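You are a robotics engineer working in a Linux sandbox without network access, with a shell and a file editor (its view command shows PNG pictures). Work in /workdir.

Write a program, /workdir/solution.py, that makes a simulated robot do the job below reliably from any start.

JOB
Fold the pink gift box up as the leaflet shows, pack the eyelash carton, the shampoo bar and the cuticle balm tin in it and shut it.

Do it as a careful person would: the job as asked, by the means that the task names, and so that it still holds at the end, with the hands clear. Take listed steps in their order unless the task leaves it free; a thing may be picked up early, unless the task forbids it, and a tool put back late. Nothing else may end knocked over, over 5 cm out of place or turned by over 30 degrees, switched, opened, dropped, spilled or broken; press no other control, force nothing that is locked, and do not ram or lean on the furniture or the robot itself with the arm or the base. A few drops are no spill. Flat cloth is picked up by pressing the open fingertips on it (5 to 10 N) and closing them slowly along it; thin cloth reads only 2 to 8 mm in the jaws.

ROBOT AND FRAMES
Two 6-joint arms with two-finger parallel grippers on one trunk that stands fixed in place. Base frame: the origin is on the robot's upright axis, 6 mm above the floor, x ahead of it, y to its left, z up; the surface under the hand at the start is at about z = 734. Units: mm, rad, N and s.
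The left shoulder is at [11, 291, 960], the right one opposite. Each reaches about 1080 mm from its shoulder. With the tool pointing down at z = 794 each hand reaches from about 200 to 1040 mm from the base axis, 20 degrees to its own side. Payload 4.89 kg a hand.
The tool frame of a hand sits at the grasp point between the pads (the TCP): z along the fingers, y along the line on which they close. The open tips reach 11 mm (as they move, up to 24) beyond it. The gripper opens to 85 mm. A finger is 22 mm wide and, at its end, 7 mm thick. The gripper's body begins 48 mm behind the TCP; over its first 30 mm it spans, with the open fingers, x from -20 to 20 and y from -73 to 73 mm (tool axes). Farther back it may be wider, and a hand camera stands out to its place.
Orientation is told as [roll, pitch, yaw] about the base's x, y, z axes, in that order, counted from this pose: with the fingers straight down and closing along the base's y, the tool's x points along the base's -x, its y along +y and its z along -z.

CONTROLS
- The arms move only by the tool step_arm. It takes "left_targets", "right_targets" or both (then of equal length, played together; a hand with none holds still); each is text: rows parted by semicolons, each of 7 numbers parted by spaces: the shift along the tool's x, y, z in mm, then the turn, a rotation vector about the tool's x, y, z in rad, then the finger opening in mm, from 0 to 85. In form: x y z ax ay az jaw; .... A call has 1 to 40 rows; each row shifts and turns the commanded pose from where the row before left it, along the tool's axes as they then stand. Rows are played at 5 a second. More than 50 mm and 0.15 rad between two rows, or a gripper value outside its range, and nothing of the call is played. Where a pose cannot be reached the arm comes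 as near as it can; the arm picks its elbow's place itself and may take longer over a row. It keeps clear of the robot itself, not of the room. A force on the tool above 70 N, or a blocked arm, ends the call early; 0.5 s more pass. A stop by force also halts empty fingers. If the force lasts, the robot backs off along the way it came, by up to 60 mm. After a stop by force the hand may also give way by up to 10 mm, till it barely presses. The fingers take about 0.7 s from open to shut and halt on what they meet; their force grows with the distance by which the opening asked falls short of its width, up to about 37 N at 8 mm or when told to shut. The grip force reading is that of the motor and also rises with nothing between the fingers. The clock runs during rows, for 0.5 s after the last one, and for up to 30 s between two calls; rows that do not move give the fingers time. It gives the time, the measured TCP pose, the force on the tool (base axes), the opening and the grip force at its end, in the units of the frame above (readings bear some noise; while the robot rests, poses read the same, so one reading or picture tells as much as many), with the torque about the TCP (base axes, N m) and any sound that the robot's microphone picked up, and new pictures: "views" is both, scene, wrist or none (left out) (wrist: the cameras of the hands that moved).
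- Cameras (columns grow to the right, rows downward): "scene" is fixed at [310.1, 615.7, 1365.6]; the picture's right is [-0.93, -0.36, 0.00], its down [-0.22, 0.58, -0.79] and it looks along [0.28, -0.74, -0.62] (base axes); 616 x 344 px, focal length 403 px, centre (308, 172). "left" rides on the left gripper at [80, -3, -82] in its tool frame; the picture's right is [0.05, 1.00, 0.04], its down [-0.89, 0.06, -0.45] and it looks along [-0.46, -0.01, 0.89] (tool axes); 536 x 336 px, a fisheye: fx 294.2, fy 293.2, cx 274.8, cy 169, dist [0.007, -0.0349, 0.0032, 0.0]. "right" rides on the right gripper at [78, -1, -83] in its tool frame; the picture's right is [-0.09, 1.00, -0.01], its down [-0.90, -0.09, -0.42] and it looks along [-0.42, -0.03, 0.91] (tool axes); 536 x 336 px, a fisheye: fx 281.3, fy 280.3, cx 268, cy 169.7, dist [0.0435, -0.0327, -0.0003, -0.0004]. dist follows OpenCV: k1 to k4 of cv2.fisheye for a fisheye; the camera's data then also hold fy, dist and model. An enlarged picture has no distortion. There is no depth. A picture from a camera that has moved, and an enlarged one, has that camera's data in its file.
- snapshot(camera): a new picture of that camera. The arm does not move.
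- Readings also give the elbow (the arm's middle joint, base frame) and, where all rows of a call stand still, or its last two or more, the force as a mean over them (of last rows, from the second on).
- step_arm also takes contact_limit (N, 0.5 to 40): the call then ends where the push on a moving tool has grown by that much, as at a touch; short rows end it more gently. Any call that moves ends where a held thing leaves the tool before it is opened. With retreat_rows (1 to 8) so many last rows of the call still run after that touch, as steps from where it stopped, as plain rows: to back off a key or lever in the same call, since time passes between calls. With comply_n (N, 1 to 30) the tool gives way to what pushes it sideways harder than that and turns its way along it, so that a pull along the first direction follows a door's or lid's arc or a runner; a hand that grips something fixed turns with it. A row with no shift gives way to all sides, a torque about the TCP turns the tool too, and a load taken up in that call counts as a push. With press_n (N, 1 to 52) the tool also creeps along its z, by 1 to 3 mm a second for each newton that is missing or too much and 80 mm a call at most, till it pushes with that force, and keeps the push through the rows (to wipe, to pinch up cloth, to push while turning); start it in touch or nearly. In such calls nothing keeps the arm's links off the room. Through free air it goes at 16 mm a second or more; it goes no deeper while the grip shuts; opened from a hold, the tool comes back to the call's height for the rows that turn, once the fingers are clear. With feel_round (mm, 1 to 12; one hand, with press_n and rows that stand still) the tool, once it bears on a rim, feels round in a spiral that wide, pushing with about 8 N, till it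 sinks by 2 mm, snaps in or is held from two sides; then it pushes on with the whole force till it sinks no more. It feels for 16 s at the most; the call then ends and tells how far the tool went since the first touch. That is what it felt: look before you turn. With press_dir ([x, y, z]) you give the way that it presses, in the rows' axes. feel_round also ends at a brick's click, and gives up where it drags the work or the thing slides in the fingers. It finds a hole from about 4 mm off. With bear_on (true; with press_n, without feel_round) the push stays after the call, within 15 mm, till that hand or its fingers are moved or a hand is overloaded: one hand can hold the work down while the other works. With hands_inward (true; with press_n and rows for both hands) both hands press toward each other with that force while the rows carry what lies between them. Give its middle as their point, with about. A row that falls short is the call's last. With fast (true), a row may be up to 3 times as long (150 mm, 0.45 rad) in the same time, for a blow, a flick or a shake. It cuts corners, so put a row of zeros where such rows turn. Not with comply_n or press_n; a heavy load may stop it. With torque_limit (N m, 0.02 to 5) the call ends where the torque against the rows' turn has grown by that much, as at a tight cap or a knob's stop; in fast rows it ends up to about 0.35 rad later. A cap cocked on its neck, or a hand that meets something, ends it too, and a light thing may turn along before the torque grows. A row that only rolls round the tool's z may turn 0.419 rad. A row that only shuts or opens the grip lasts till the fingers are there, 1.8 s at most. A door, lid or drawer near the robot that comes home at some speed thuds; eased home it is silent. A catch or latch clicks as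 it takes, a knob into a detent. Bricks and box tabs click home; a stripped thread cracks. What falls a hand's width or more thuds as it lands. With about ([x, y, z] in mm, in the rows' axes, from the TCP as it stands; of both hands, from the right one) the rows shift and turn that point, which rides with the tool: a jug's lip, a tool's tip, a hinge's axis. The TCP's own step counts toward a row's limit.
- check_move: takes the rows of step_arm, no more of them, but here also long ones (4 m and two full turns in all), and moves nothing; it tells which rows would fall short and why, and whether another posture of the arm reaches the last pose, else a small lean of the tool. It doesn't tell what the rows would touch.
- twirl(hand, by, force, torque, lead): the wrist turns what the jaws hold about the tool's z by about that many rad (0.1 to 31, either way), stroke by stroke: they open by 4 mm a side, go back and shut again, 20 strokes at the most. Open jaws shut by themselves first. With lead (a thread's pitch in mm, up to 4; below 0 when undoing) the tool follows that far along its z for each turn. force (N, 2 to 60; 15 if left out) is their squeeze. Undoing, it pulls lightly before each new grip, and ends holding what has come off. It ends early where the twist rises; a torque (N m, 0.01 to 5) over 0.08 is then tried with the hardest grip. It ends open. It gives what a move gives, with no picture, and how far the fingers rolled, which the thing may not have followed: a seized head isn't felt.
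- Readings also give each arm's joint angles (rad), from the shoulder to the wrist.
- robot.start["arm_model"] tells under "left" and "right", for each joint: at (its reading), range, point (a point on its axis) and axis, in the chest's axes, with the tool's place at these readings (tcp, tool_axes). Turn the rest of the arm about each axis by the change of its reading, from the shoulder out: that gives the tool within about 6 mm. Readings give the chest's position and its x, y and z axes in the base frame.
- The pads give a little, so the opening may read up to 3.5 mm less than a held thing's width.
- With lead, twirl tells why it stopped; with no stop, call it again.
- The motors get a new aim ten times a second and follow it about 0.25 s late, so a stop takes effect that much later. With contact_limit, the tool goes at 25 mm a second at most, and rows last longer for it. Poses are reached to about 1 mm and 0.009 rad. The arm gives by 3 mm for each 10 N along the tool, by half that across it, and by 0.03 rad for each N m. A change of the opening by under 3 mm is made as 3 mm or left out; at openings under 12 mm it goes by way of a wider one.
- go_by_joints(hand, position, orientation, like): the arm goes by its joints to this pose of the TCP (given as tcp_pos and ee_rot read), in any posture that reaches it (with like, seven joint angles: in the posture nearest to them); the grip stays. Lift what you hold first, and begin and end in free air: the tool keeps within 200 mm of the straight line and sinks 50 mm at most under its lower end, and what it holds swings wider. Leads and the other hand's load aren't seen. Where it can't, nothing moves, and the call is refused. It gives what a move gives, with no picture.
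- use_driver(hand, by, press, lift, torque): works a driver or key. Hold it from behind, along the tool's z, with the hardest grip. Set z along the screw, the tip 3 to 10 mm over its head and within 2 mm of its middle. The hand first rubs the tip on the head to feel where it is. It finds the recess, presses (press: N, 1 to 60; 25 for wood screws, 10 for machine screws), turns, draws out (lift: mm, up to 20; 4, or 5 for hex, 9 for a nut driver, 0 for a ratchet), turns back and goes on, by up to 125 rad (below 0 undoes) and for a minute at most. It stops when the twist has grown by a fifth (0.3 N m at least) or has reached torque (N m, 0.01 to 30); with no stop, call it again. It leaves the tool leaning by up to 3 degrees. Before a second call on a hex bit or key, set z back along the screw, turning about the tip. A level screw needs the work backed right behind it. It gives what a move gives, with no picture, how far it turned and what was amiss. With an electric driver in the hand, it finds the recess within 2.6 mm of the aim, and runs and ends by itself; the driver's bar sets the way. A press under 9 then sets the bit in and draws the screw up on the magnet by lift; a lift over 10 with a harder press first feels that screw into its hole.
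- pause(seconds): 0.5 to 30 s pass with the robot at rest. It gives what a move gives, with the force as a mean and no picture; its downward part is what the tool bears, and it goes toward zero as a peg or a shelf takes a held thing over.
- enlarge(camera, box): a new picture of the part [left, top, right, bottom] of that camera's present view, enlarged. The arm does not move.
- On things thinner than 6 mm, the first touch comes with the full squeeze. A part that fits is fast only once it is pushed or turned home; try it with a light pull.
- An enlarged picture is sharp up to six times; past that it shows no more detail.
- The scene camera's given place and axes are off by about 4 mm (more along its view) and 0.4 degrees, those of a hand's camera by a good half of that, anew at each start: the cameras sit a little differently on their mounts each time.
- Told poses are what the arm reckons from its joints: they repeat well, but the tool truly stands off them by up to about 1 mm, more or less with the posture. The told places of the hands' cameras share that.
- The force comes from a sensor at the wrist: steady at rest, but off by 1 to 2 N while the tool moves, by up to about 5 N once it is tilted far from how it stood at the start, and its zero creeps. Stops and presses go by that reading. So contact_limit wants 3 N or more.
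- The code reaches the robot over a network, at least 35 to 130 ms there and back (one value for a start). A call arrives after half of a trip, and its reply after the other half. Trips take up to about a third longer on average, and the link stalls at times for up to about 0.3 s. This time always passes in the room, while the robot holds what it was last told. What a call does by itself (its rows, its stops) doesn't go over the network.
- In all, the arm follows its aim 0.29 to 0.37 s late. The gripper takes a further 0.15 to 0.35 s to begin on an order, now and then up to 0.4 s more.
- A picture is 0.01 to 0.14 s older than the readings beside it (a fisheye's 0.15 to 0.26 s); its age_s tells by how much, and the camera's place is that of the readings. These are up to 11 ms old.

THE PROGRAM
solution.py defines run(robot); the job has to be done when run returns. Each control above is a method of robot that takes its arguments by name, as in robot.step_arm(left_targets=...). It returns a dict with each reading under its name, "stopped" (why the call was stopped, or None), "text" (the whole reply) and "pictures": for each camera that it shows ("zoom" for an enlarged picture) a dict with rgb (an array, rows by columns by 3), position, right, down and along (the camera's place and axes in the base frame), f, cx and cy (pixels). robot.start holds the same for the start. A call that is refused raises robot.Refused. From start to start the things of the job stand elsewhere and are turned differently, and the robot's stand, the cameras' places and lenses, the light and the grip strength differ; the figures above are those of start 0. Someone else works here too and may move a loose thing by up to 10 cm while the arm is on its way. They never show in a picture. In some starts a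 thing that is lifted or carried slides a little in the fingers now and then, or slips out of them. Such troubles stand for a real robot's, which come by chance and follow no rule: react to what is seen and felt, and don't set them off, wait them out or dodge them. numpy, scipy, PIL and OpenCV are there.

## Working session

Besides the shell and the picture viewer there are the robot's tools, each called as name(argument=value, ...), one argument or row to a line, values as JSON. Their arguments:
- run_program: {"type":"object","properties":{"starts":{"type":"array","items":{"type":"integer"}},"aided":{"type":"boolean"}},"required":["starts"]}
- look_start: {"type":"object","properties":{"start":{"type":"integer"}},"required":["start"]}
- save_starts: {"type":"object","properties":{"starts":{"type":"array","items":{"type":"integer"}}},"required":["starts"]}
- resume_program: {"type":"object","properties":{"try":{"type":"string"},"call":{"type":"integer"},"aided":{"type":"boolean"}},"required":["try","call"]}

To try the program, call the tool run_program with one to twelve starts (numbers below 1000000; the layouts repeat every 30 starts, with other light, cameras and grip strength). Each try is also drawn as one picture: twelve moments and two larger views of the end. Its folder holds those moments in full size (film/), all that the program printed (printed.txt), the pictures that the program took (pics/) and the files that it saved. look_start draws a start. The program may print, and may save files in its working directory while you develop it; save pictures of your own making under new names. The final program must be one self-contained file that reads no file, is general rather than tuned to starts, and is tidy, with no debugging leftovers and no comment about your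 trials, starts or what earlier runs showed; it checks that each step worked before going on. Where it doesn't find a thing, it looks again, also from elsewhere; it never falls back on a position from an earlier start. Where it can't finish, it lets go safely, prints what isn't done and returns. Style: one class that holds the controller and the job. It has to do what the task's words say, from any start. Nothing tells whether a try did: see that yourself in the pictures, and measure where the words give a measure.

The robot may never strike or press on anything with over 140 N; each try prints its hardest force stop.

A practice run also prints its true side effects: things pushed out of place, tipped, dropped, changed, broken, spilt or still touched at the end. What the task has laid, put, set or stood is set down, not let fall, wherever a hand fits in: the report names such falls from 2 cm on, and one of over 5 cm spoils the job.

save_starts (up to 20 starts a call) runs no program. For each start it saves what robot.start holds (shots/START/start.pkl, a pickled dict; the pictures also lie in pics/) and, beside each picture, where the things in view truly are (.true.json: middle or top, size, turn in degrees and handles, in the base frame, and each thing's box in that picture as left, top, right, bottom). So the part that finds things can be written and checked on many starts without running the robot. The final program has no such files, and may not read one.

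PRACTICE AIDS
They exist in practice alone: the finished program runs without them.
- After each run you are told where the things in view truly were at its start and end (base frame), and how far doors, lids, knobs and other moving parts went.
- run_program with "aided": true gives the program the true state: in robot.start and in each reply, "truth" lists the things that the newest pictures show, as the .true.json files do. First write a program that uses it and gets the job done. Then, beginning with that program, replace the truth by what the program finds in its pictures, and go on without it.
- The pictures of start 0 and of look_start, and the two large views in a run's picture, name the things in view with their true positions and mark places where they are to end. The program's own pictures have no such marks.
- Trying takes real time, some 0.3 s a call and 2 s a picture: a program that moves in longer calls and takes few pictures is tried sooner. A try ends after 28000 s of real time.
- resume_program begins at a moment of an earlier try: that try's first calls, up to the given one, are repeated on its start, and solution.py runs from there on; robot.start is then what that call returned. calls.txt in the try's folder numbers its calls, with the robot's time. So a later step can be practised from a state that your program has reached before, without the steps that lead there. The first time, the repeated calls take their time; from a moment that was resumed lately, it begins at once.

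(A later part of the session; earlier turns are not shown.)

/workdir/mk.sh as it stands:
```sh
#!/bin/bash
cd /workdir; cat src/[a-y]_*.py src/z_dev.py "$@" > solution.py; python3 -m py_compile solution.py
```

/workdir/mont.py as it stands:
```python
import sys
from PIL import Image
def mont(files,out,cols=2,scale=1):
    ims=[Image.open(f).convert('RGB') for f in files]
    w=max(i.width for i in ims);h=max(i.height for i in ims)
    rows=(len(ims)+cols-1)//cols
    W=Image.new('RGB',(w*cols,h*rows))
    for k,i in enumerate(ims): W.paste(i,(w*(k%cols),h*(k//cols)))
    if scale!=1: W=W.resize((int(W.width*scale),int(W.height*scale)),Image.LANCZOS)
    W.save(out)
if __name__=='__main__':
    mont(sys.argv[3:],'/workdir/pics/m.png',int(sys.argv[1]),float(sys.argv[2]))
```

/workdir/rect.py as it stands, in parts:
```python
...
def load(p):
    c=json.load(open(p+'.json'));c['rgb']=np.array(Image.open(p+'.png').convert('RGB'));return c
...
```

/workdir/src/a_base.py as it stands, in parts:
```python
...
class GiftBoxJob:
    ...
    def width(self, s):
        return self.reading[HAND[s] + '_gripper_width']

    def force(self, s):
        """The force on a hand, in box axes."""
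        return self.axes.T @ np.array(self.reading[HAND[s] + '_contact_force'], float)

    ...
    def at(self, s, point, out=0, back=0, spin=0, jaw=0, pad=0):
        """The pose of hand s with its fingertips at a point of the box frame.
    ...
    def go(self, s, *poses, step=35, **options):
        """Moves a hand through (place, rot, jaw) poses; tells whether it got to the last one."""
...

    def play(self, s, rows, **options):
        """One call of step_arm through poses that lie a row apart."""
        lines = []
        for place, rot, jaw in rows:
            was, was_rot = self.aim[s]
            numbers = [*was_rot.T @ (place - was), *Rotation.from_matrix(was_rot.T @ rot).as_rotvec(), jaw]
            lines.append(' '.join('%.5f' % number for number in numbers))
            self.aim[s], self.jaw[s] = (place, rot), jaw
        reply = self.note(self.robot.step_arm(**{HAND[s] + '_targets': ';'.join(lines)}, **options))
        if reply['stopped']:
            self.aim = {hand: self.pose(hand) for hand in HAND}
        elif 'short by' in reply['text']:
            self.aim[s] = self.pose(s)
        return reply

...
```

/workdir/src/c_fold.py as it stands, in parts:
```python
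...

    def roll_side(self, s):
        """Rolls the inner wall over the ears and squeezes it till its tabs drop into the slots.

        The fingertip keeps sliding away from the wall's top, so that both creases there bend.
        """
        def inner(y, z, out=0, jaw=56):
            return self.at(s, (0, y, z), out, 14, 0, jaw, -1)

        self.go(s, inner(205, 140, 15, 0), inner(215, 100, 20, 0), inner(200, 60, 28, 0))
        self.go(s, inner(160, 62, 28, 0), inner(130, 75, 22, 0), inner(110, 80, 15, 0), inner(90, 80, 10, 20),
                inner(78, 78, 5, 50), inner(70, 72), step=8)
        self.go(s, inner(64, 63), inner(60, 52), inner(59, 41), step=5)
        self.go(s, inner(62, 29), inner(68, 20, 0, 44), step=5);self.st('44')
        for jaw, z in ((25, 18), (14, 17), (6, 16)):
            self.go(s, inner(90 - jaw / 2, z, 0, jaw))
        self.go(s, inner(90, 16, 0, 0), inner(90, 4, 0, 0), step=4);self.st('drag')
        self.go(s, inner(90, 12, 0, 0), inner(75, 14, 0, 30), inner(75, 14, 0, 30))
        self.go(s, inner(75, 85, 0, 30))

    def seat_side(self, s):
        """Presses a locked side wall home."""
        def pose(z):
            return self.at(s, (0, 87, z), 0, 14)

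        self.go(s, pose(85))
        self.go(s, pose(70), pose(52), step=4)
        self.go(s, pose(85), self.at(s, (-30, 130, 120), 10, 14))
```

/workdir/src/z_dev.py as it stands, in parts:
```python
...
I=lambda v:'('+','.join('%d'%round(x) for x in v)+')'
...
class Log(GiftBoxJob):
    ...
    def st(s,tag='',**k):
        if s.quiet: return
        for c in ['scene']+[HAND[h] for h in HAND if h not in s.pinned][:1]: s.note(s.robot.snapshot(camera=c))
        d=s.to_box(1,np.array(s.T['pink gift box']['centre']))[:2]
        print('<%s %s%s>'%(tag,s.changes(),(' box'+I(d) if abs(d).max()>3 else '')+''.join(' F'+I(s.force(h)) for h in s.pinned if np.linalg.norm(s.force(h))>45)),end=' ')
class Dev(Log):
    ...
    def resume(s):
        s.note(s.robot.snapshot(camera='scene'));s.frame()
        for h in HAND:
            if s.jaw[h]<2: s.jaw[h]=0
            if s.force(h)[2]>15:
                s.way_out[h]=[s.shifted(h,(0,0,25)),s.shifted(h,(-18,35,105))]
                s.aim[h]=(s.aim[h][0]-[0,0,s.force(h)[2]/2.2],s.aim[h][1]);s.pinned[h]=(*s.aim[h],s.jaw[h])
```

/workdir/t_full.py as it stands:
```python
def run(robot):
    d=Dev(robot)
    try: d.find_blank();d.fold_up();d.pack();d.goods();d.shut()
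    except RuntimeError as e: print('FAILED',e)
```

View /workdir/pics/m.png

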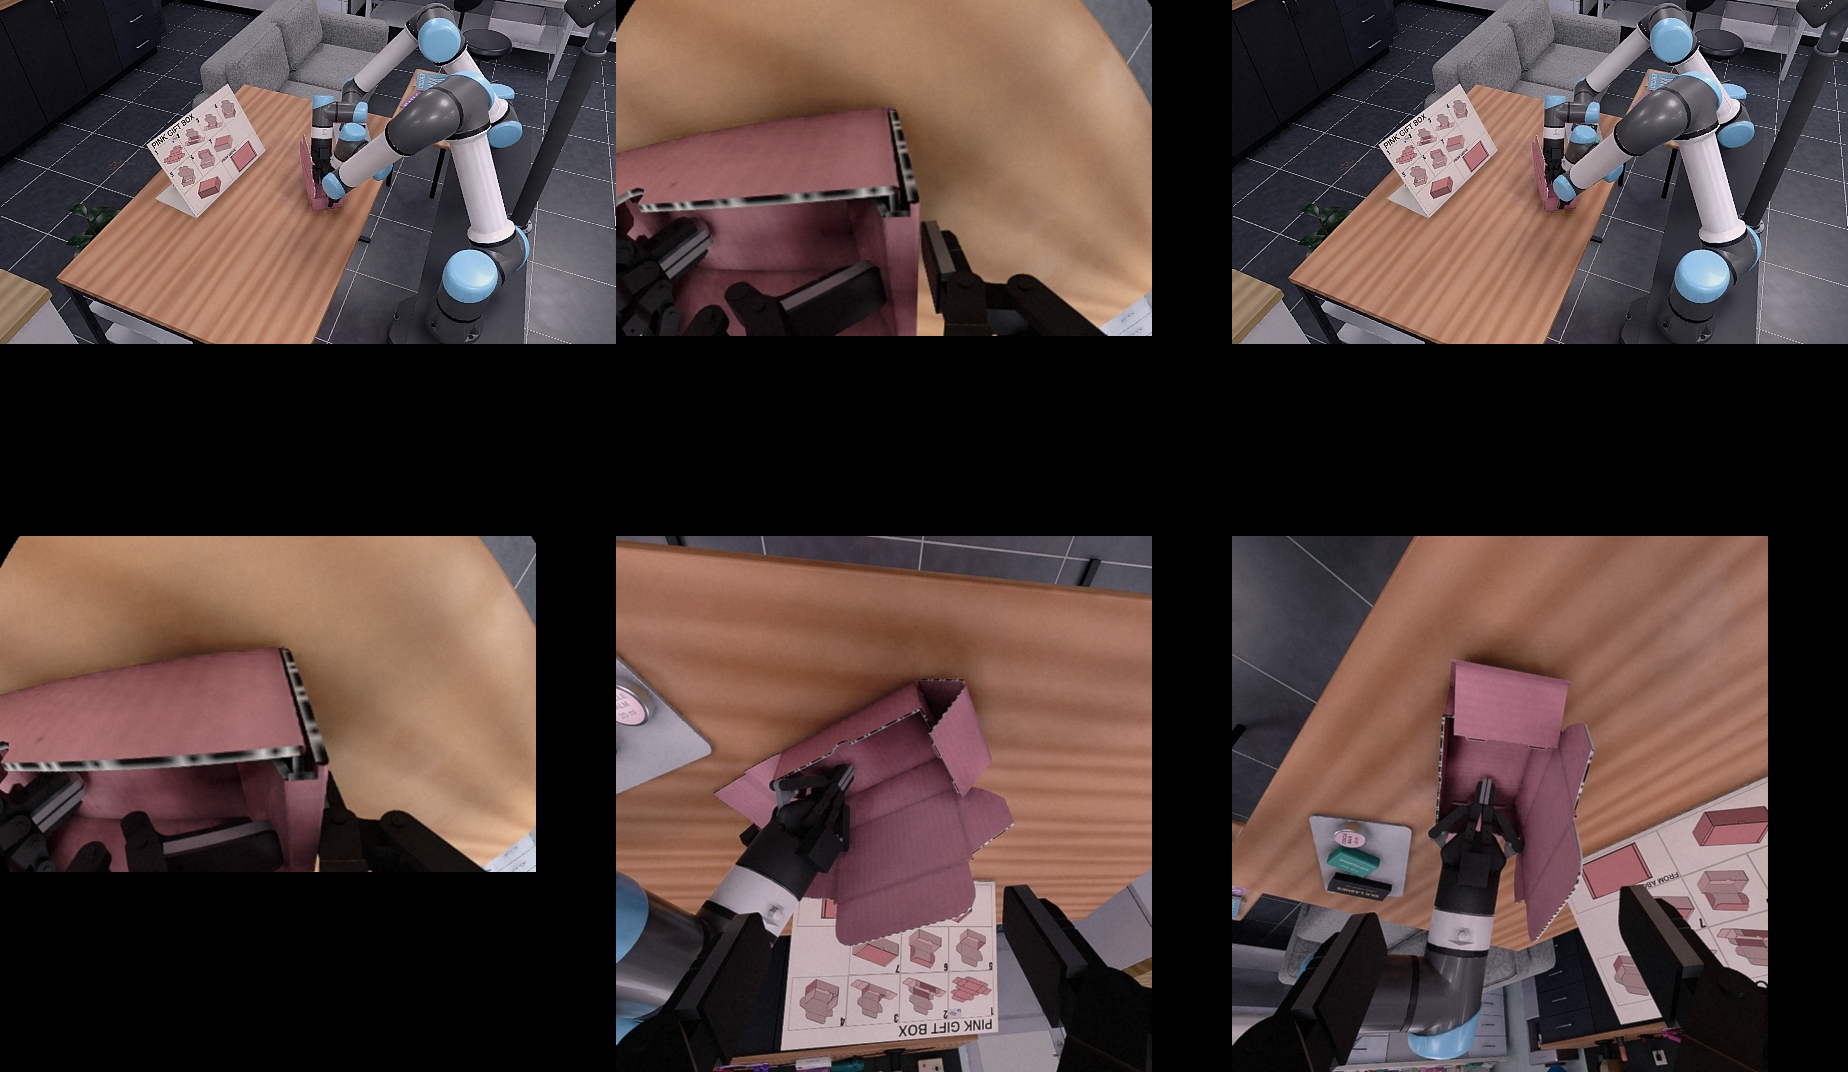

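```bash
cd /workdir && python3 - <<'E'
import glob,json,re,os
from mont import mont
fs=[]
for r in('038_start12','038_start14','037_start15'):
    P=sorted(glob.glob(f'runs/{r}/pics/*.png'));W=[p for p in P if 'left' in p or 'right' in p if not p.split('/')[-1].startswith('000')]
    tags=re.findall(r'<(\S+) ',open(f'runs/{r}/printed.txt').read())
    fs+=[w for w,t in zip(W,tags) if t=='44']
print(fs);mont(fs,'pics/m.png',3,0.8)
E
```

```text
['runs/038_start12/pics/217_right.png', 'runs/038_start12/pics/274_left.png', 'runs/038_start14/pics/214_left.png', 'runs/038_start14/pics/272_right.png', 'runs/037_start15/pics/195_right.png', 'runs/037_start15/pics/252_left.png']
```

View /workdir/pics/m.png

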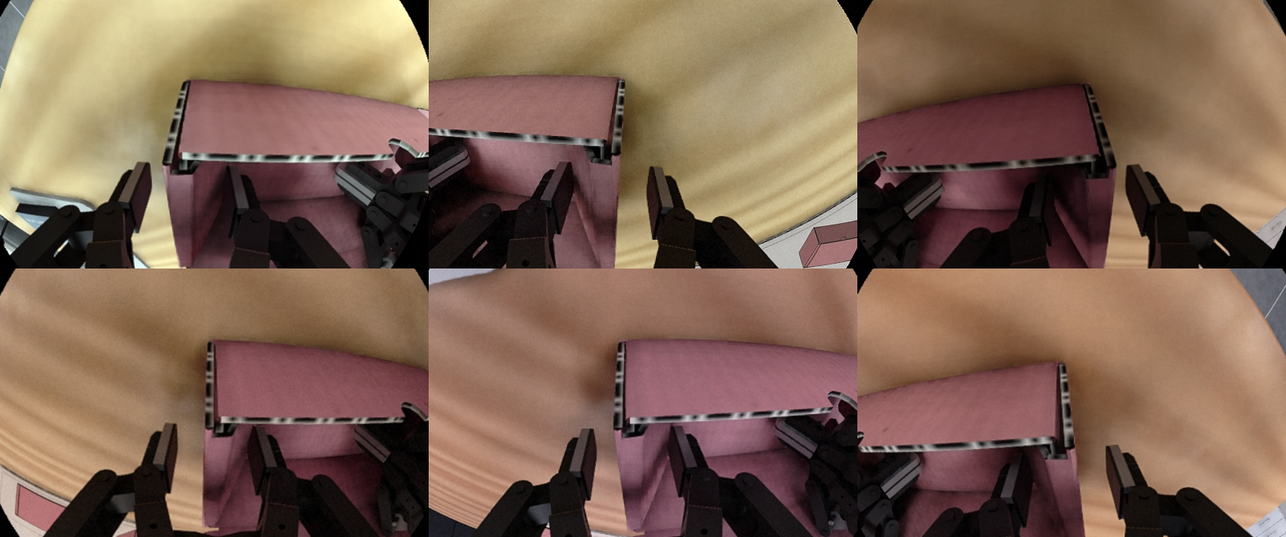

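```bash
cd /workdir
cat > t.py <<'E'
def run(robot):
    d=Dev(robot);d.resume();s=1
    def inner(y, z, out=0, jaw=56): return d.at(s, (0, y, z), out, 14, 0, jaw, -1)
    d.go(s, inner(205, 140, 15, 0), inner(215, 100, 20, 0), inner(200, 60, 28, 0));z=d.force(s)
    d.go(s, inner(160, 62, 28, 0), inner(130, 75, 22, 0),step=8)
    for w in [(110, 80, 15, 0),(90, 80, 10, 20),(78, 78, 5, 50),(70, 72),(64, 63),(60, 52),(59, 41),(62, 29),(68, 20, 0, 44)]:
        d.go(s,inner(*w),step=6);f=d.force(s)-z;d.st(I(w[:2])+I(f));print()
E
./mk.sh t.py
```

```text
(no output)
```

resume_program(
  try="038_start15",
  call=174,
  aided=true,
)

```text
start 15: the program ran to its end; ended at 340 s after 30 calls; force stops 0; side effects: gift box is still touched; gift box left inner is still touched; picture: runs/039_start15/film.png
truly, at the start (base frame, mm): pink gift box middle [564.0, 13.0, 739.0], turned -57.0 degrees; eyelash carton middle [571.0, -372.0, 751.0], turned -174.0 degrees; pink gift box inside top [567.0, 15.0, 740.0], turned -57.0 degrees; shampoo bar middle [524.0, -285.0, 753.0], turned -8.0 degrees; cuticle balm tin middle [493.0, -221.0, 751.0], turned 109.0 degrees; pink gift box back wall middle [634.0, 58.0, 739.0], turned to -0.0 degrees (shut 90.0, open 0.0); pink gift box left outer wall middle [498.0, 117.0, 739.0], turned to -0.0 degrees (shut 90.0, open 0.0); pink gift box left back ear middle [572.0, 153.0, 739.0], turned to 0.0 degrees (shut 90.0, open 0.0); pink gift box left wall top middle [480.0, 145.0, 739.0], turned to 0.0 degrees (shut 90.0, open 0.0); pink gift box front wall middle [493.0, -31.0, 739.0], turned to 0.0 degrees (shut 90.0, open 0.0); pink gift box left front ear middle [433.0, 65.0, 739.0], turned to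 -0.0 degrees (shut 90.0, open 0.0); pink gift box left inner wall middle [463.0, 172.0, 739.0], turned to 0.0 degrees (shut 90.0, open 0.0); pink gift box lid middle [703.0, 102.0, 739.0], turned to -0.0 degrees (shut 90.0, open 0.0); pink gift box left lid wing middle [648.0, 190.0, 739.0], turned to 0.0 degrees (shut 90.0, open 0.0); gift goods board middle [546.0, -301.0, 740.0], turned -155.0 degrees; pink gift box right back ear middle [694.0, -38.0, 739.0], turned to 0.0 degrees (shut 90.0, open 0.0)
truly, at the end (base frame, mm): pink gift box middle [569.0, 15.0, 739.0], turned -59.0 degrees; eyelash carton middle [571.0, -372.0, 751.0], turned -174.0 degrees; pink gift box inside top [572.0, 17.0, 740.0], turned -59.0 degrees; shampoo bar middle [524.0, -285.0, 753.0], turned -8.0 degrees; cuticle balm tin middle [493.0, -221.0, 751.0], turned 109.0 degrees; pink gift box left inner wall middle [528.0, 81.0, 770.0], turned to 67.9 degrees (shut 90.0, open 0.0); pink gift box left wall top middle [521.0, 92.0, 797.0], turned to 94.0 degrees (shut 90.0, open 0.0); pink gift box left outer wall middle [520.0, 95.0, 768.0], turned to 88.9 degrees (shut 90.0, open 0.0); pink gift box left front ear middle [494.0, 75.0, 769.0], turned to 89.3 degrees (shut 90.0, open 0.0); pink gift box left back ear middle [550.0, 109.0, 769.0], turned to 89.3 degrees (shut 90.0, open 0.0); pink gift box right front ear middle [588.0, -79.0, 769.0], turned to 89.0 degrees (shut 90.0, open 0.0); pink gift box right back ear middle [644.0, -46.0, 769.0], turned to 86.7 degrees (shut 90.0, open 0.0); pink gift box back wall middle [617.0, 44.0, 768.0], turned to 85.1 degrees (shut 90.0, open 0.0); pink gift box front wall middle [520.0, -15.0, 768.0], turned to 85.1 degrees (shut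 90.0, open 0.0); pink gift box right outer wall middle [633.0, -90.0, 739.0], turned to 0.1 degrees (shut 90.0, open 0.0); pink gift box left lid wing middle [563.0, 133.0, 850.0], turned to 1.3 degrees (shut 90.0, open 0.0)
truly, parts that move: pink gift box back wall turns from 90 (shut) to 0 (open) degrees: -0 at the start, -0 to 146.6 on the way, 85.1 at the end; pink gift box left outer wall turns from 90 (shut) to 0 (open) degrees: -0 at the start, -0 to 91.4 on the way, 88.9 at the end; pink gift box left back ear turns from 90 (shut) to 0 (open) degrees: 0 at the start, -27.9 to 145 on the way, 89.3 at the end; pink gift box left wall top turns from 90 (shut) to 0 (open) degrees: 0 at the start, -2.2 to 94.8 on the way, 94 at the end; pink gift box front wall turns from 90 (shut) to 0 (open) degrees: 0 at the start, 0 to 148 on the way, 85.1 at the end; pink gift box left front ear turns from 90 (shut) to 0 (open) degrees: -0 at the start, -32.2 to 153.2 on the way, 89.3 at the end; pink gift box left inner wall turns from 90 (shut) to 0 (open) degrees: 0 at the start, 0 to 67.9 on the way, 67.9 at the end; pink gift box lid turns from 90 (shut) to 0 (open) degrees: -0 at the start, -2.5 to 47.9 on the way, 6.8 at the end
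<(110,80)(0,2,5) bw=85 fw=85 l=7 lbe=89 lfe=89 liw=6 low=85 lwt=-2 rbe=87 rfe=89> 
<(90,80)(-1,3,1) lbe=92 lfe=92 liw=23 low=90 lwt=9> 
<(78,78)(0,3,1) lbe=104 lfe=104 liw=28 lwt=16> 
<(70,72)(0,2,3) lbe=99 lfe=99 liw=34 lwt=26> 
<(64,63)(1,0,5) lbe=91 lfe=91 lwt=42> 
<(60,52)(1,0,4) liw=31 lwt=73> 
<(59,41)(2,-2,5) lwt=93> 
<(62,29)(1,-4,6) lbe=89 lfe=89 liw=64 lwt=95> 
<(68,20)(4,-18,8) liw=68 low=89>
```

```bash
cd /workdir && python3 mont.py 3 0.8 $(ls $(ls -d runs/* | tail -1)/pics/*left.png | tail -9)
```

```text
(no output)
```

View /workdir/pics/m.png

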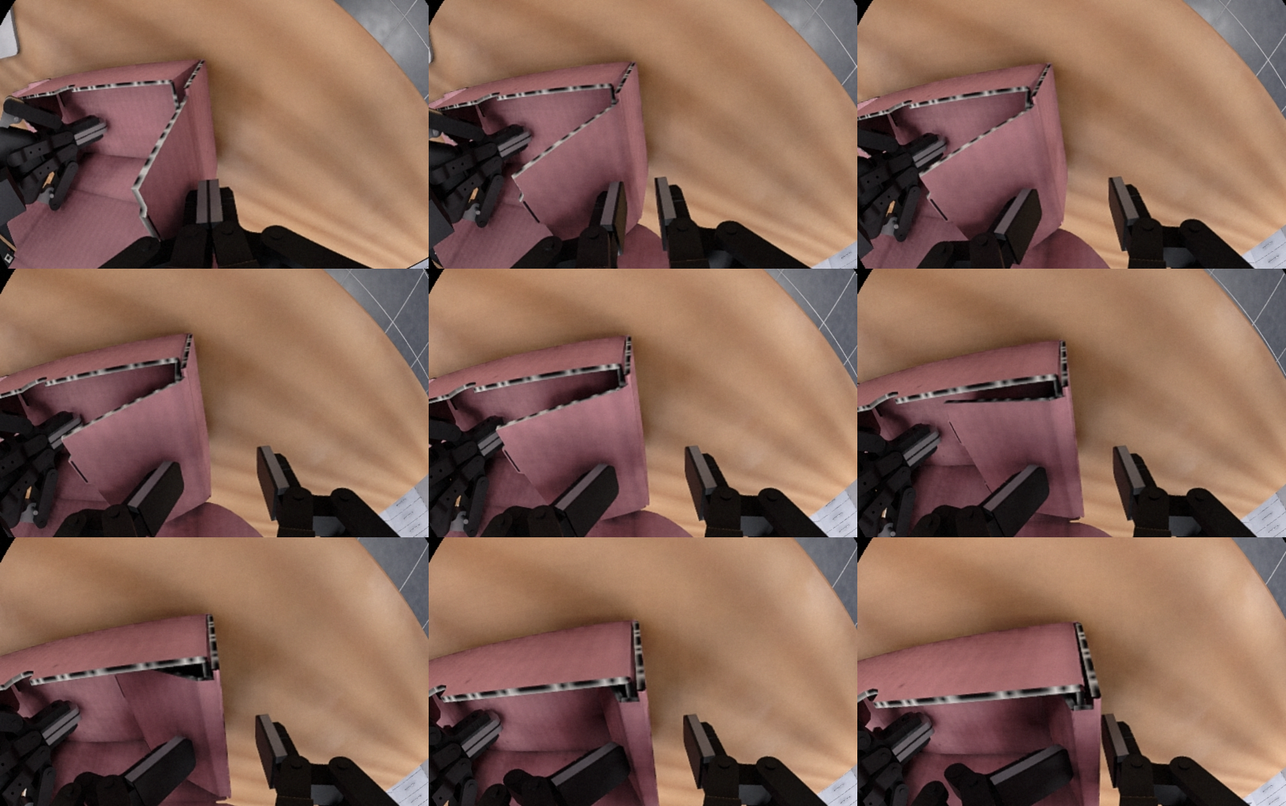

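```bash
cd /workdir
cat > t.py <<'E'
def run(robot):
    d=Dev(robot);d.resume();s=1
    def inner(y, z, out=0, jaw=56): return d.at(s, (0, y, z), out, 14, 0, jaw, -1)
    d.go(s, inner(205, 140, 15, 0), inner(215, 100, 20, 0), inner(200, 60, 28, 0));z=d.force(s)
    d.go(s, inner(160, 62, 28, 0), inner(130, 75, 22, 0),inner(110, 80, 15, 0),inner(90, 80, 10, 20),inner(78, 78, 5, 50),inner(68,72),step=8)
    d.go(s,inner(59,62),step=5)
    for w in [(53,50),(51,37),(55,25,0,46),(62,22,0,36),(68,30,0,28),(76,30,0,19),(82,18,0,14),(87,16,0,6),(90,16,0,0),(90,4,0,0)]:
        d.go(s,inner(*w),step=5);f=d.force(s)-z;d.st(I(w[:2])+I(f)+'w%.1f'%d.width(s));print()
    d.go(s, inner(90, 12, 0, 0), inner(75, 14, 0, 30), inner(75, 14, 0, 30))
    d.go(s, inner(75, 85, 0, 30));d.st('up');d.seat_side(s);d.st('seat')
E
./mk.sh t.py
```

```text
(no output)
```

resume_program(
  try="038_start15",
  call=174,
  aided=true,
)

```text
start 15: the program ran to its end; ended at 355 s after 44 calls; force stops 1, the hardest at 70 N; side effects: gift box is still touched; picture: runs/040_start15/film.png
truly, at the start (base frame, mm): pink gift box middle [564.0, 13.0, 739.0], turned -57.0 degrees; eyelash carton middle [571.0, -372.0, 751.0], turned -174.0 degrees; pink gift box inside top [567.0, 15.0, 740.0], turned -57.0 degrees; shampoo bar middle [524.0, -285.0, 753.0], turned -8.0 degrees; cuticle balm tin middle [493.0, -221.0, 751.0], turned 109.0 degrees; pink gift box back wall middle [634.0, 58.0, 739.0], turned to -0.0 degrees (shut 90.0, open 0.0); pink gift box left outer wall middle [498.0, 117.0, 739.0], turned to -0.0 degrees (shut 90.0, open 0.0); pink gift box left back ear middle [572.0, 153.0, 739.0], turned to 0.0 degrees (shut 90.0, open 0.0); pink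 gift box left wall top middle [480.0, 145.0, 739.0], turned to 0.0 degrees (shut 90.0, open 0.0); pink gift box front wall middle [493.0, -31.0, 739.0], turned to 0.0 degrees (shut 90.0, open 0.0); pink gift box left front ear middle [433.0, 65.0, 739.0], turned to -0.0 degrees (shut 90.0, open 0.0); pink gift box left inner wall middle [463.0, 172.0, 739.0], turned to 0.0 degrees (shut 90.0, open 0.0); pink gift box lid middle [703.0, 102.0, 739.0], turned to -0.0 degrees (shut 90.0, open 0.0); pink gift box left lid wing middle [648.0, 190.0, 739.0], turned to 0.0 degrees (shut 90.0, open 0.0); gift goods board middle [546.0, -301.0, 740.0], turned -155.0 degrees; pink gift box right back ear middle [694.0, -38.0, 739.0], turned to 0.0 degrees (shut 90.0, open 0.0)
truly, at the end (base frame, mm): pink gift box middle [568.0, 18.0, 739.0], turned -59.0 degrees; eyelash carton middle [571.0, -372.0, 751.0], turned -174.0 degrees; pink gift box inside top [571.0, 20.0, 740.0], turned -59.0 degrees; shampoo bar middle [524.0, -285.0, 753.0], turned -8.0 degrees; cuticle balm tin middle [493.0, -221.0, 751.0], turned 109.0 degrees; pink gift box right front ear middle [586.0, -77.0, 769.0], turned to 88.9 degrees (shut 90.0, open 0.0); pink gift box right back ear middle [642.0, -44.0, 769.0], turned to 86.6 degrees (shut 90.0, open 0.0); pink gift box front wall middle [519.0, -11.0, 768.0], turned to 85.2 degrees (shut 90.0, open 0.0); pink gift box back wall middle [617.0, 46.0, 768.0], turned to 85.5 degrees (shut 90.0, open 0.0); pink gift box left inner wall middle [515.0, 108.0, 807.0], turned to 38.8 degrees (shut 90.0, open 0.0); pink gift box right outer wall middle [630.0, -88.0, 739.0], turned to 0.5 degrees (shut 90.0, open 0.0); pink gift box left wall top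 middle [502.0, 129.0, 788.0], turned to 55.7 degrees (shut 90.0, open 0.0); pink gift box left lid wing middle [563.0, 135.0, 850.0], turned to 1.3 degrees (shut 90.0, open 0.0); pink gift box lid middle [616.0, 46.0, 850.0], turned to 7.6 degrees (shut 90.0, open 0.0); pink gift box left front ear middle [494.0, 79.0, 769.0], turned to 88.2 degrees (shut 90.0, open 0.0); pink gift box right wall top middle [647.0, -117.0, 739.0], turned to 0.0 degrees (shut 90.0, open 0.0)
truly, parts that move: pink gift box back wall turns from 90 (shut) to 0 (open) degrees: -0 at the start, -0 to 85.5 on the way, 85.5 at the end; pink gift box left outer wall turns from 90 (shut) to 0 (open) degrees: -0 at the start, -0 to 91.2 on the way, 54.6 at the end; pink gift box left back ear turns from 90 (shut) to 0 (open) degrees: 0 at the start, 0 to 101.1 on the way, 92.3 at the end; pink gift box left wall top turns from 90 (shut) to 0 (open) degrees: 0 at the start, 0 to 95.2 on the way, 55.7 at the end; pink gift box front wall turns from 90 (shut) to 0 (open) degrees: 0 at the start, 0 to 85.3 on the way, 85.2 at the end; pink gift box left front ear turns from 90 (shut) to 0 (open) degrees: -0 at the start, -0 to 100.9 on the way, 88.2 at the end; pink gift box left inner wall turns from 90 (shut) to 0 (open) degrees: 0 at the start, 0 to 68.3 on the way, 38.8 at the end; pink gift box lid turns from 90 (shut) to 0 (open) degrees: -0 at the start, -0 to 7.6 on the way, 7.6 at the end
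<(53,50)(0,1,3)w59.6 bw=85 fw=84 l=7 lbe=95 lfe=95 liw=30 low=91 lwt=66 rbe=87 rfe=89> 
<(51,37)(0,-1,4)w59.6 lbe=91 lfe=91 lwt=92> 
<(55,25)(-1,-2,4)w49.7 lfe=89 liw=56 low=89 lwt=95> 
<(62,22)(-1,-5,6)w44.5 lbe=89 liw=67> 
<(68,30)(-5,-4,7)w37.6 > 
<(76,30)(-7,-11,11)w34.7 > 
<(82,18)(-8,-16,36)w35.3 > 
<(87,16)(-5,-20,35)w36.4 > 
<(90,16)(-4,-22,34)w37.6 > 
<(90,4)(7,-19,18)w48.8  box(-1,6)> 
  [36] ['stopped in row 2 (right hand): the force on the tool passed its limit at 70 N (the readings are from after the stop); the commande']
  [37] ['stopped in row 1 (left hand): the held thing left the tool; the commanded pose is now the measured one']
<up liw=60 lwt=93 box(0,6)> <seat lbe=92 liw=39 low=55 lwt=56 box(1,5)>
```

```bash
cd /workdir && python3 mont.py 4 0.7 $(ls $(ls -d runs/* | tail -1)/pics/*left.png | tail -12)
```

```text
(no output)
```

View /workdir/pics/m.png

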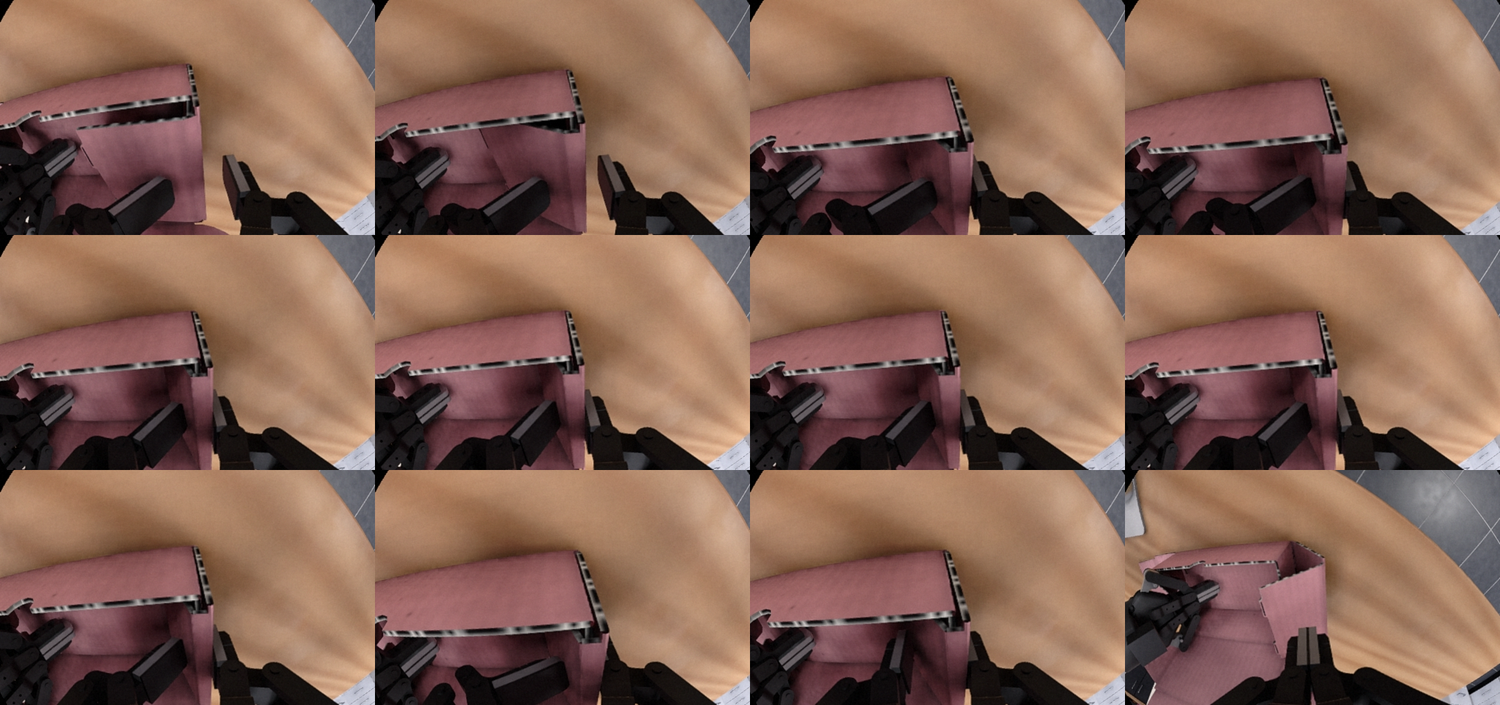

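```bash
cd /workdir
cat > t.py <<'E'
def run(robot):
    d=Dev(robot);d.resume();s=1
    def inner(y, z, out=0, jaw=56): return d.at(s, (0, y, z), out, 14, 0, jaw, -1)
    def st(t): f=d.force(s)-z;d.st(t+I(f)+'w%.1f'%d.width(s));print()
    d.go(s, inner(205, 140, 15, 0), inner(205, 70, 28, 0));z=d.force(s)
    d.go(s, inner(170, 72, 28, 0), inner(130, 92, 22, 0),inner(91, 97, 15, 0),inner(62, 95, 10, 0),step=8);st('62')
    d.go(s,inner(48,76,8,0),step=5);st('48')
    for jaw in (14,28,42,56):
        d.go(s,(*d.aim[s][:2],jaw),inner(48,76,8,jaw))
    st('open')
    for w in [(44,54,4),(51,33),(64,24,0,42),(73,22,0,30),(83,20,0,14),(87,18,0,6),(90,17,0,0),(90,5,0,0)]:
        d.go(s,inner(*w),step=5);st(I(w[:2]))
    d.go(s, inner(90, 12, 0, 0), inner(75, 14, 0, 30), inner(75, 14, 0, 30))
    d.go(s, inner(75, 85, 0, 30));d.seat_side(s);d.st('seat')
E
./mk.sh t.py
```

```text
(no output)
```

resume_program(
  try="038_start15",
  call=174,
  aided=true,
)

```text
start 15: the program ran to its end; ended at 361 s after 46 calls; force stops 1, the hardest at 70 N; side effects: gift box is still touched; gift box front is still touched; gift box lid is still touched; picture: runs/041_start15/film.png
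truly, at the start (base frame, mm): pink gift box middle [564.0, 13.0, 739.0], turned -57.0 degrees; eyelash carton middle [571.0, -372.0, 751.0], turned -174.0 degrees; pink gift box inside top [567.0, 15.0, 740.0], turned -57.0 degrees; shampoo bar middle [524.0, -285.0, 753.0], turned -8.0 degrees; cuticle balm tin middle [493.0, -221.0, 751.0], turned 109.0 degrees; pink gift box back wall middle [634.0, 58.0, 739.0], turned to -0.0 degrees (shut 90.0, open 0.0); pink gift box left outer wall middle [498.0, 117.0, 739.0], turned to -0.0 degrees (shut 90.0, open 0.0); pink gift box left back ear middle [572.0, 153.0, 739.0], turned to 0.0 degrees (shut 90.0, open 0.0); pink gift box left wall top middle [480.0, 145.0, 739.0], turned to 0.0 degrees (shut 90.0, open 0.0); pink gift box front wall middle [493.0, -31.0, 739.0], turned to 0.0 degrees (shut 90.0, open 0.0); pink gift box left front ear middle [433.0, 65.0, 739.0], turned to -0.0 degrees (shut 90.0, open 0.0); pink gift box left inner wall middle [463.0, 172.0, 739.0], turned to 0.0 degrees (shut 90.0, open 0.0); pink gift box lid middle [703.0, 102.0, 739.0], turned to -0.0 degrees (shut 90.0, open 0.0); pink gift box left lid wing middle [648.0, 190.0, 739.0], turned to 0.0 degrees (shut 90.0, open 0.0); gift goods board middle [546.0, -301.0, 740.0], turned -155.0 degrees; pink gift box right back ear middle [694.0, -38.0, 739.0], turned to 0.0 degrees (shut 90.0, open 0.0)
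truly, at the end (base frame, mm): pink gift box middle [569.0, 14.0, 739.0], turned -59.0 degrees; eyelash carton middle [571.0, -372.0, 751.0], turned -174.0 degrees; pink gift box inside top [573.0, 16.0, 740.0], turned -59.0 degrees; shampoo bar middle [524.0, -285.0, 753.0], turned -8.0 degrees; cuticle balm tin middle [493.0, -221.0, 751.0], turned 109.0 degrees; pink gift box right back ear middle [644.0, -48.0, 768.0], turned to 86.7 degrees (shut 90.0, open 0.0); pink gift box right front ear middle [588.0, -80.0, 769.0], turned to 89.0 degrees (shut 90.0, open 0.0); pink gift box back wall middle [617.0, 43.0, 768.0], turned to 87.1 degrees (shut 90.0, open 0.0); pink gift box front wall middle [521.0, -15.0, 768.0], turned to 85.2 degrees (shut 90.0, open 0.0); pink gift box right outer wall middle [633.0, -91.0, 739.0], turned to 0.1 degrees (shut 90.0, open 0.0); pink gift box left lid wing middle [561.0, 130.0, 850.0], turned to 1.3 degrees (shut 90.0, open 0.0); pink gift box left wall top middle [523.0, 91.0, 797.0], turned to 94.2 degrees (shut 90.0, open 0.0); pink gift box lid middle [615.0, 42.0, 850.0], turned to 6.7 degrees (shut 90.0, open 0.0); pink gift box left front ear middle [495.0, 74.0, 769.0], turned to 89.4 degrees (shut 90.0, open 0.0); pink gift box right lid wing middle [669.0, -47.0, 850.0], turned to 0.0 degrees (shut 90.0, open 0.0); pink gift box right wall top middle [650.0, -119.0, 739.0], turned to 0.0 degrees (shut 90.0, open 0.0)
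truly, parts that move: pink gift box back wall turns from 90 (shut) to 0 (open) degrees: -0 at the start, -0 to 87.1 on the way, 87.1 at the end; pink gift box left outer wall turns from 90 (shut) to 0 (open) degrees: -0 at the start, -0 to 90.4 on the way, 89.8 at the end; pink gift box left back ear turns from 90 (shut) to 0 (open) degrees: 0 at the start, 0 to 90.1 on the way, 89.5 at the end; pink gift box left wall top turns from 90 (shut) to 0 (open) degrees: 0 at the start, 0 to 94.7 on the way, 94.2 at the end; pink gift box front wall turns from 90 (shut) to 0 (open) degrees: 0 at the start, 0 to 85.2 on the way, 85.2 at the end; pink gift box left front ear turns from 90 (shut) to 0 (open) degrees: -0 at the start, -0 to 90.1 on the way, 89.4 at the end; pink gift box left inner wall turns from 90 (shut) to 0 (open) degrees: 0 at the start, 0 to 108.6 on the way, 85.7 at the end; pink gift box lid turns from 90 (shut) to 0 (open) degrees: -0 at the start, -0 to 6.8 on the way, 6.7 at the end
<62(0,2,0)w0.0 bw=85 fw=85 l=7 lbe=85 lfe=90 liw=35 low=90 lwt=17 rbe=87 rfe=89> 
<48(0,1,2)w0.0 lbe=90 liw=37 lwt=42> 
<open(-1,-1,1)w56.3 lbe=88 low=84 lwt=51> 
<(44,54)(-2,-1,2)w56.3 low=87 lwt=72> 
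<(51,33)(0,-1,1)w56.3 lwt=93> 
<(64,24)(-1,-2,1)w42.8 liw=56 low=89 lwt=94> 
<(73,22)(-1,-4,0)w30.1 liw=67> 
  [27] ['stopped in row 1 (right hand): the force on the tool passed its limit at 70 N (the readings are from after the stop); the commande']
<(83,20)(1,2,4)w18.4 liw=88 lwt=79> 
<(87,18)(0,6,13)w9.5 liw=109 low=90 lwt=72> 
<(90,17)(1,5,14)w9.5 > 
<(90,5)(-1,8,28)w9.2 liw=99 lwt=81> 
<seat bw=87 liw=86 lwt=94>
```

```bash
cd /workdir && python3 mont.py 4 0.6 $(ls $(ls -d runs/* | tail -1)/pics/*left.png | tail -12)
```

```text
(no output)
```

View /workdir/pics/m.png

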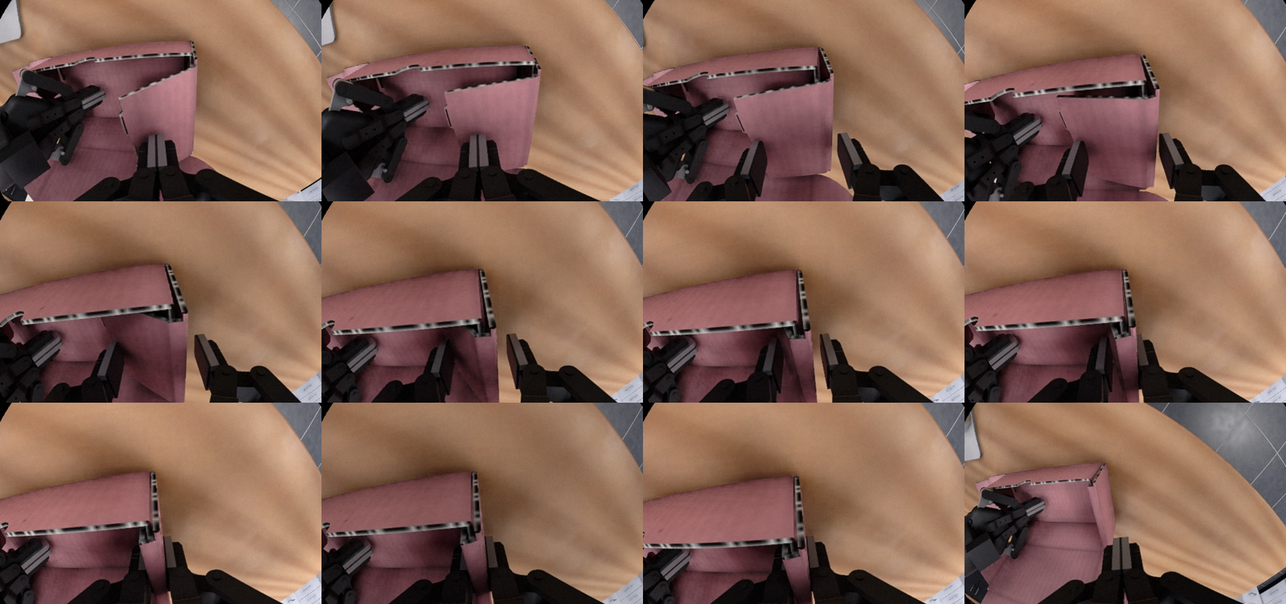

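```bash
cd /workdir
python3 - <<'E'
p='src/c_fold.py';t=open(p).read()
a=t.index('    def roll_side');b=t.index('    def seat_side')
t=t[:a]+'''    def roll_side(self, s):
        """Rolls the inner wall over the ears and squeezes it till its tabs drop into the slots.

        An open finger folds in when it is dragged, so the fingers stay shut till the wall lies
        level, open in small steps, and then follow its arc without sliding.
        """
        def inner(y, z, out=0, jaw=0):
            return self.at(s, (0, y, z), out, 14, 0, jaw, -1)

        self.go(s, inner(205, 140, 15), inner(205, 70, 28))
        self.go(s, inner(170, 72, 28), inner(130, 92, 22), inner(91, 97, 15), inner(62, 95, 10), inner(47, 76, 8), step=7)
        for jaw in (14, 28, 42, 56):
            self.go(s, (*self.aim[s][:2], jaw), inner(47, 76, 8, jaw))
        self.go(s, inner(43, 54, 4, 60), inner(51, 33, 0, 56), inner(64, 24, 0, 40), inner(72, 22, 0, 25), step=5);self.st('44')
        for jaw in (21, 17, 13, 8, 0):
            self.go(s, self.at(s, (0, 95.5 - self.width(s) / 2, 20), 0, 14, 0, jaw))
        self.go(s, inner(90, 18), inner(90, 7), step=4);self.st('drag w%.1f'%self.width(s))
        self.go(s, inner(90, 15), inner(75, 17, 0, 30), inner(75, 17, 0, 30))
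        self.go(s, inner(75, 85, 0, 30))

'''+t[b:]
open(p,'w').write(t)
p='src/a_base.py';t=open(p).read()
a=t.index('    def go(');b=t.index('    def play(')
t=t[:a]+'''    def go(self, s, *poses, step=35, tries=3, **options):
        """Moves a hand through (place, rot, jaw) poses; tells whether it got to the last one.

        A call that ends because card slid off the fingers, or a row fell short, is taken up again.
        """
        self.pinned.pop(s, None)
        rows, (was, was_rot) = [], self.aim[s]
        for place, rot, jaw in poses:
            twist = Rotation.from_matrix(was_rot.T @ rot).as_rotvec()
            count = int(np.ceil(max(1, np.linalg.norm(place - was) / step, np.linalg.norm(twist) / 0.14) - 1e-6))
            for share in np.arange(1, count + 1) / count:
                rows.append((was + (place - was) * share, was_rot @ Rotation.from_rotvec(twist * share).as_matrix(), jaw))
            was, was_rot = place, rot
        for first in range(0, len(rows), 40):
            reply = self.play(s, rows[first:first + 40], **options)
            if reply['stopped'] and -s in self.pinned:
                self.play(-s, [self.pinned[-s]])
            if reply['stopped'] and 'left the tool' not in reply['stopped']:
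                return False
            if reply['stopped'] or 'short by' in reply['text']:
                row = re.search(r'row (\\d+)', reply['stopped'] or reply['text'])
                rest = rows[first + (int(row.group(1)) if row else 40):]
                return tries > 1 and (not rest or self.go(s, *rest, step=step, tries=tries - 1, **options))
        return True

'''+t[b:]
open(p,'w').write(t)
E
./mk.sh t_full.py; python3 - <<'E'
import pickle,numpy as np
np.set_printoptions(suppress=True,precision=2,linewidth=200)
s=pickle.load(open('/workdir/shots/0/start.pkl','rb'))
for h in('left','right'):
    m=s['arm_model'][h];print({k:v for k,v in m.items() if k!='joints'} if isinstance(m,dict) else '')
    for j in (m['joints'] if isinstance(m,dict) and 'joints' in m else []): print(j)
E
```

```text
{'at': [0.36111, 0.24731, 0.0, 1.62892, 1.87763, 1.57027, 0.36181], 'range': [[-2.96706, 2.96706], [-1.65806, 1.95477], [0.0, 0.0], [0.03491, 2.86234], [-1.15192, 4.76475], [-2.96706, 2.96706], [-3.05433, 3.05433]], 'point': [[60.0, 420.0, 0.0], [11.2, 290.9, 0.0], [11.2, 290.9, 0.0], [154.9, 376.7, 412.1], [504.6, 244.6, 294.2], [459.7, 125.8, 294.2], [553.4, 90.3, 194.3]], 'axis': [[0.0, 0.0, -1.0], [0.3534, 0.9355, 0.0], [0.0, 0.0, 0.0], [0.3534, 0.9355, 0.0], [-0.3534, -0.9355, 0.0], [0.9355, -0.3534, 0.0014], [-0.0011, 0.0009, 1.0]], 'slides': [False, False, False, False, False, False, False], 'tcp': [553.5, 90.2, 52.3], 'tool_axes': [[-1.0, -0.0006, -0.0011], [-0.0006, 1.0, -0.0009], [0.0011, -0.0009, -1.0]]}
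{'at': [-0.41888, 0.02583, 0.0, 1.97798, 2.00346, 1.57132, -0.41836], 'range': [[-2.96706, 2.96706], [-1.65806, 1.95477], [0.0, 0.0], [0.03491, 2.86234], [-1.15192, 4.76475], [-2.96706, 2.96706], [-3.05433, 3.05433]], 'point': [[60.0, -420.0, 0.0], [116.1, -293.9, 0.0], [116.1, -293.9, 0.0], [72.9, -418.1, 424.9], [398.0, -562.8, 260.4], [449.6, -446.8, 260.4], [540.9, -487.5, 160.3]], 'axis': [[0.0, 0.0, 1.0], [0.4068, 0.9135, 0.0], [0.0, 0.0, 0.0], [0.4068, 0.9135, 0.0], [-0.4068, -0.9135, 0.0], [-0.9135, 0.4068, 0.0003], [-0.0004, -0.0003, -1.0]], 'slides': [False, False, False, False, False, False, False], 'tcp': [540.9, -487.6, 18.3], 'tool_axes': [[-1.0, 0.0006, 0.0004], [0.0006, 1.0, -0.0003], [-0.0004, -0.0003, -1.0]]}
```

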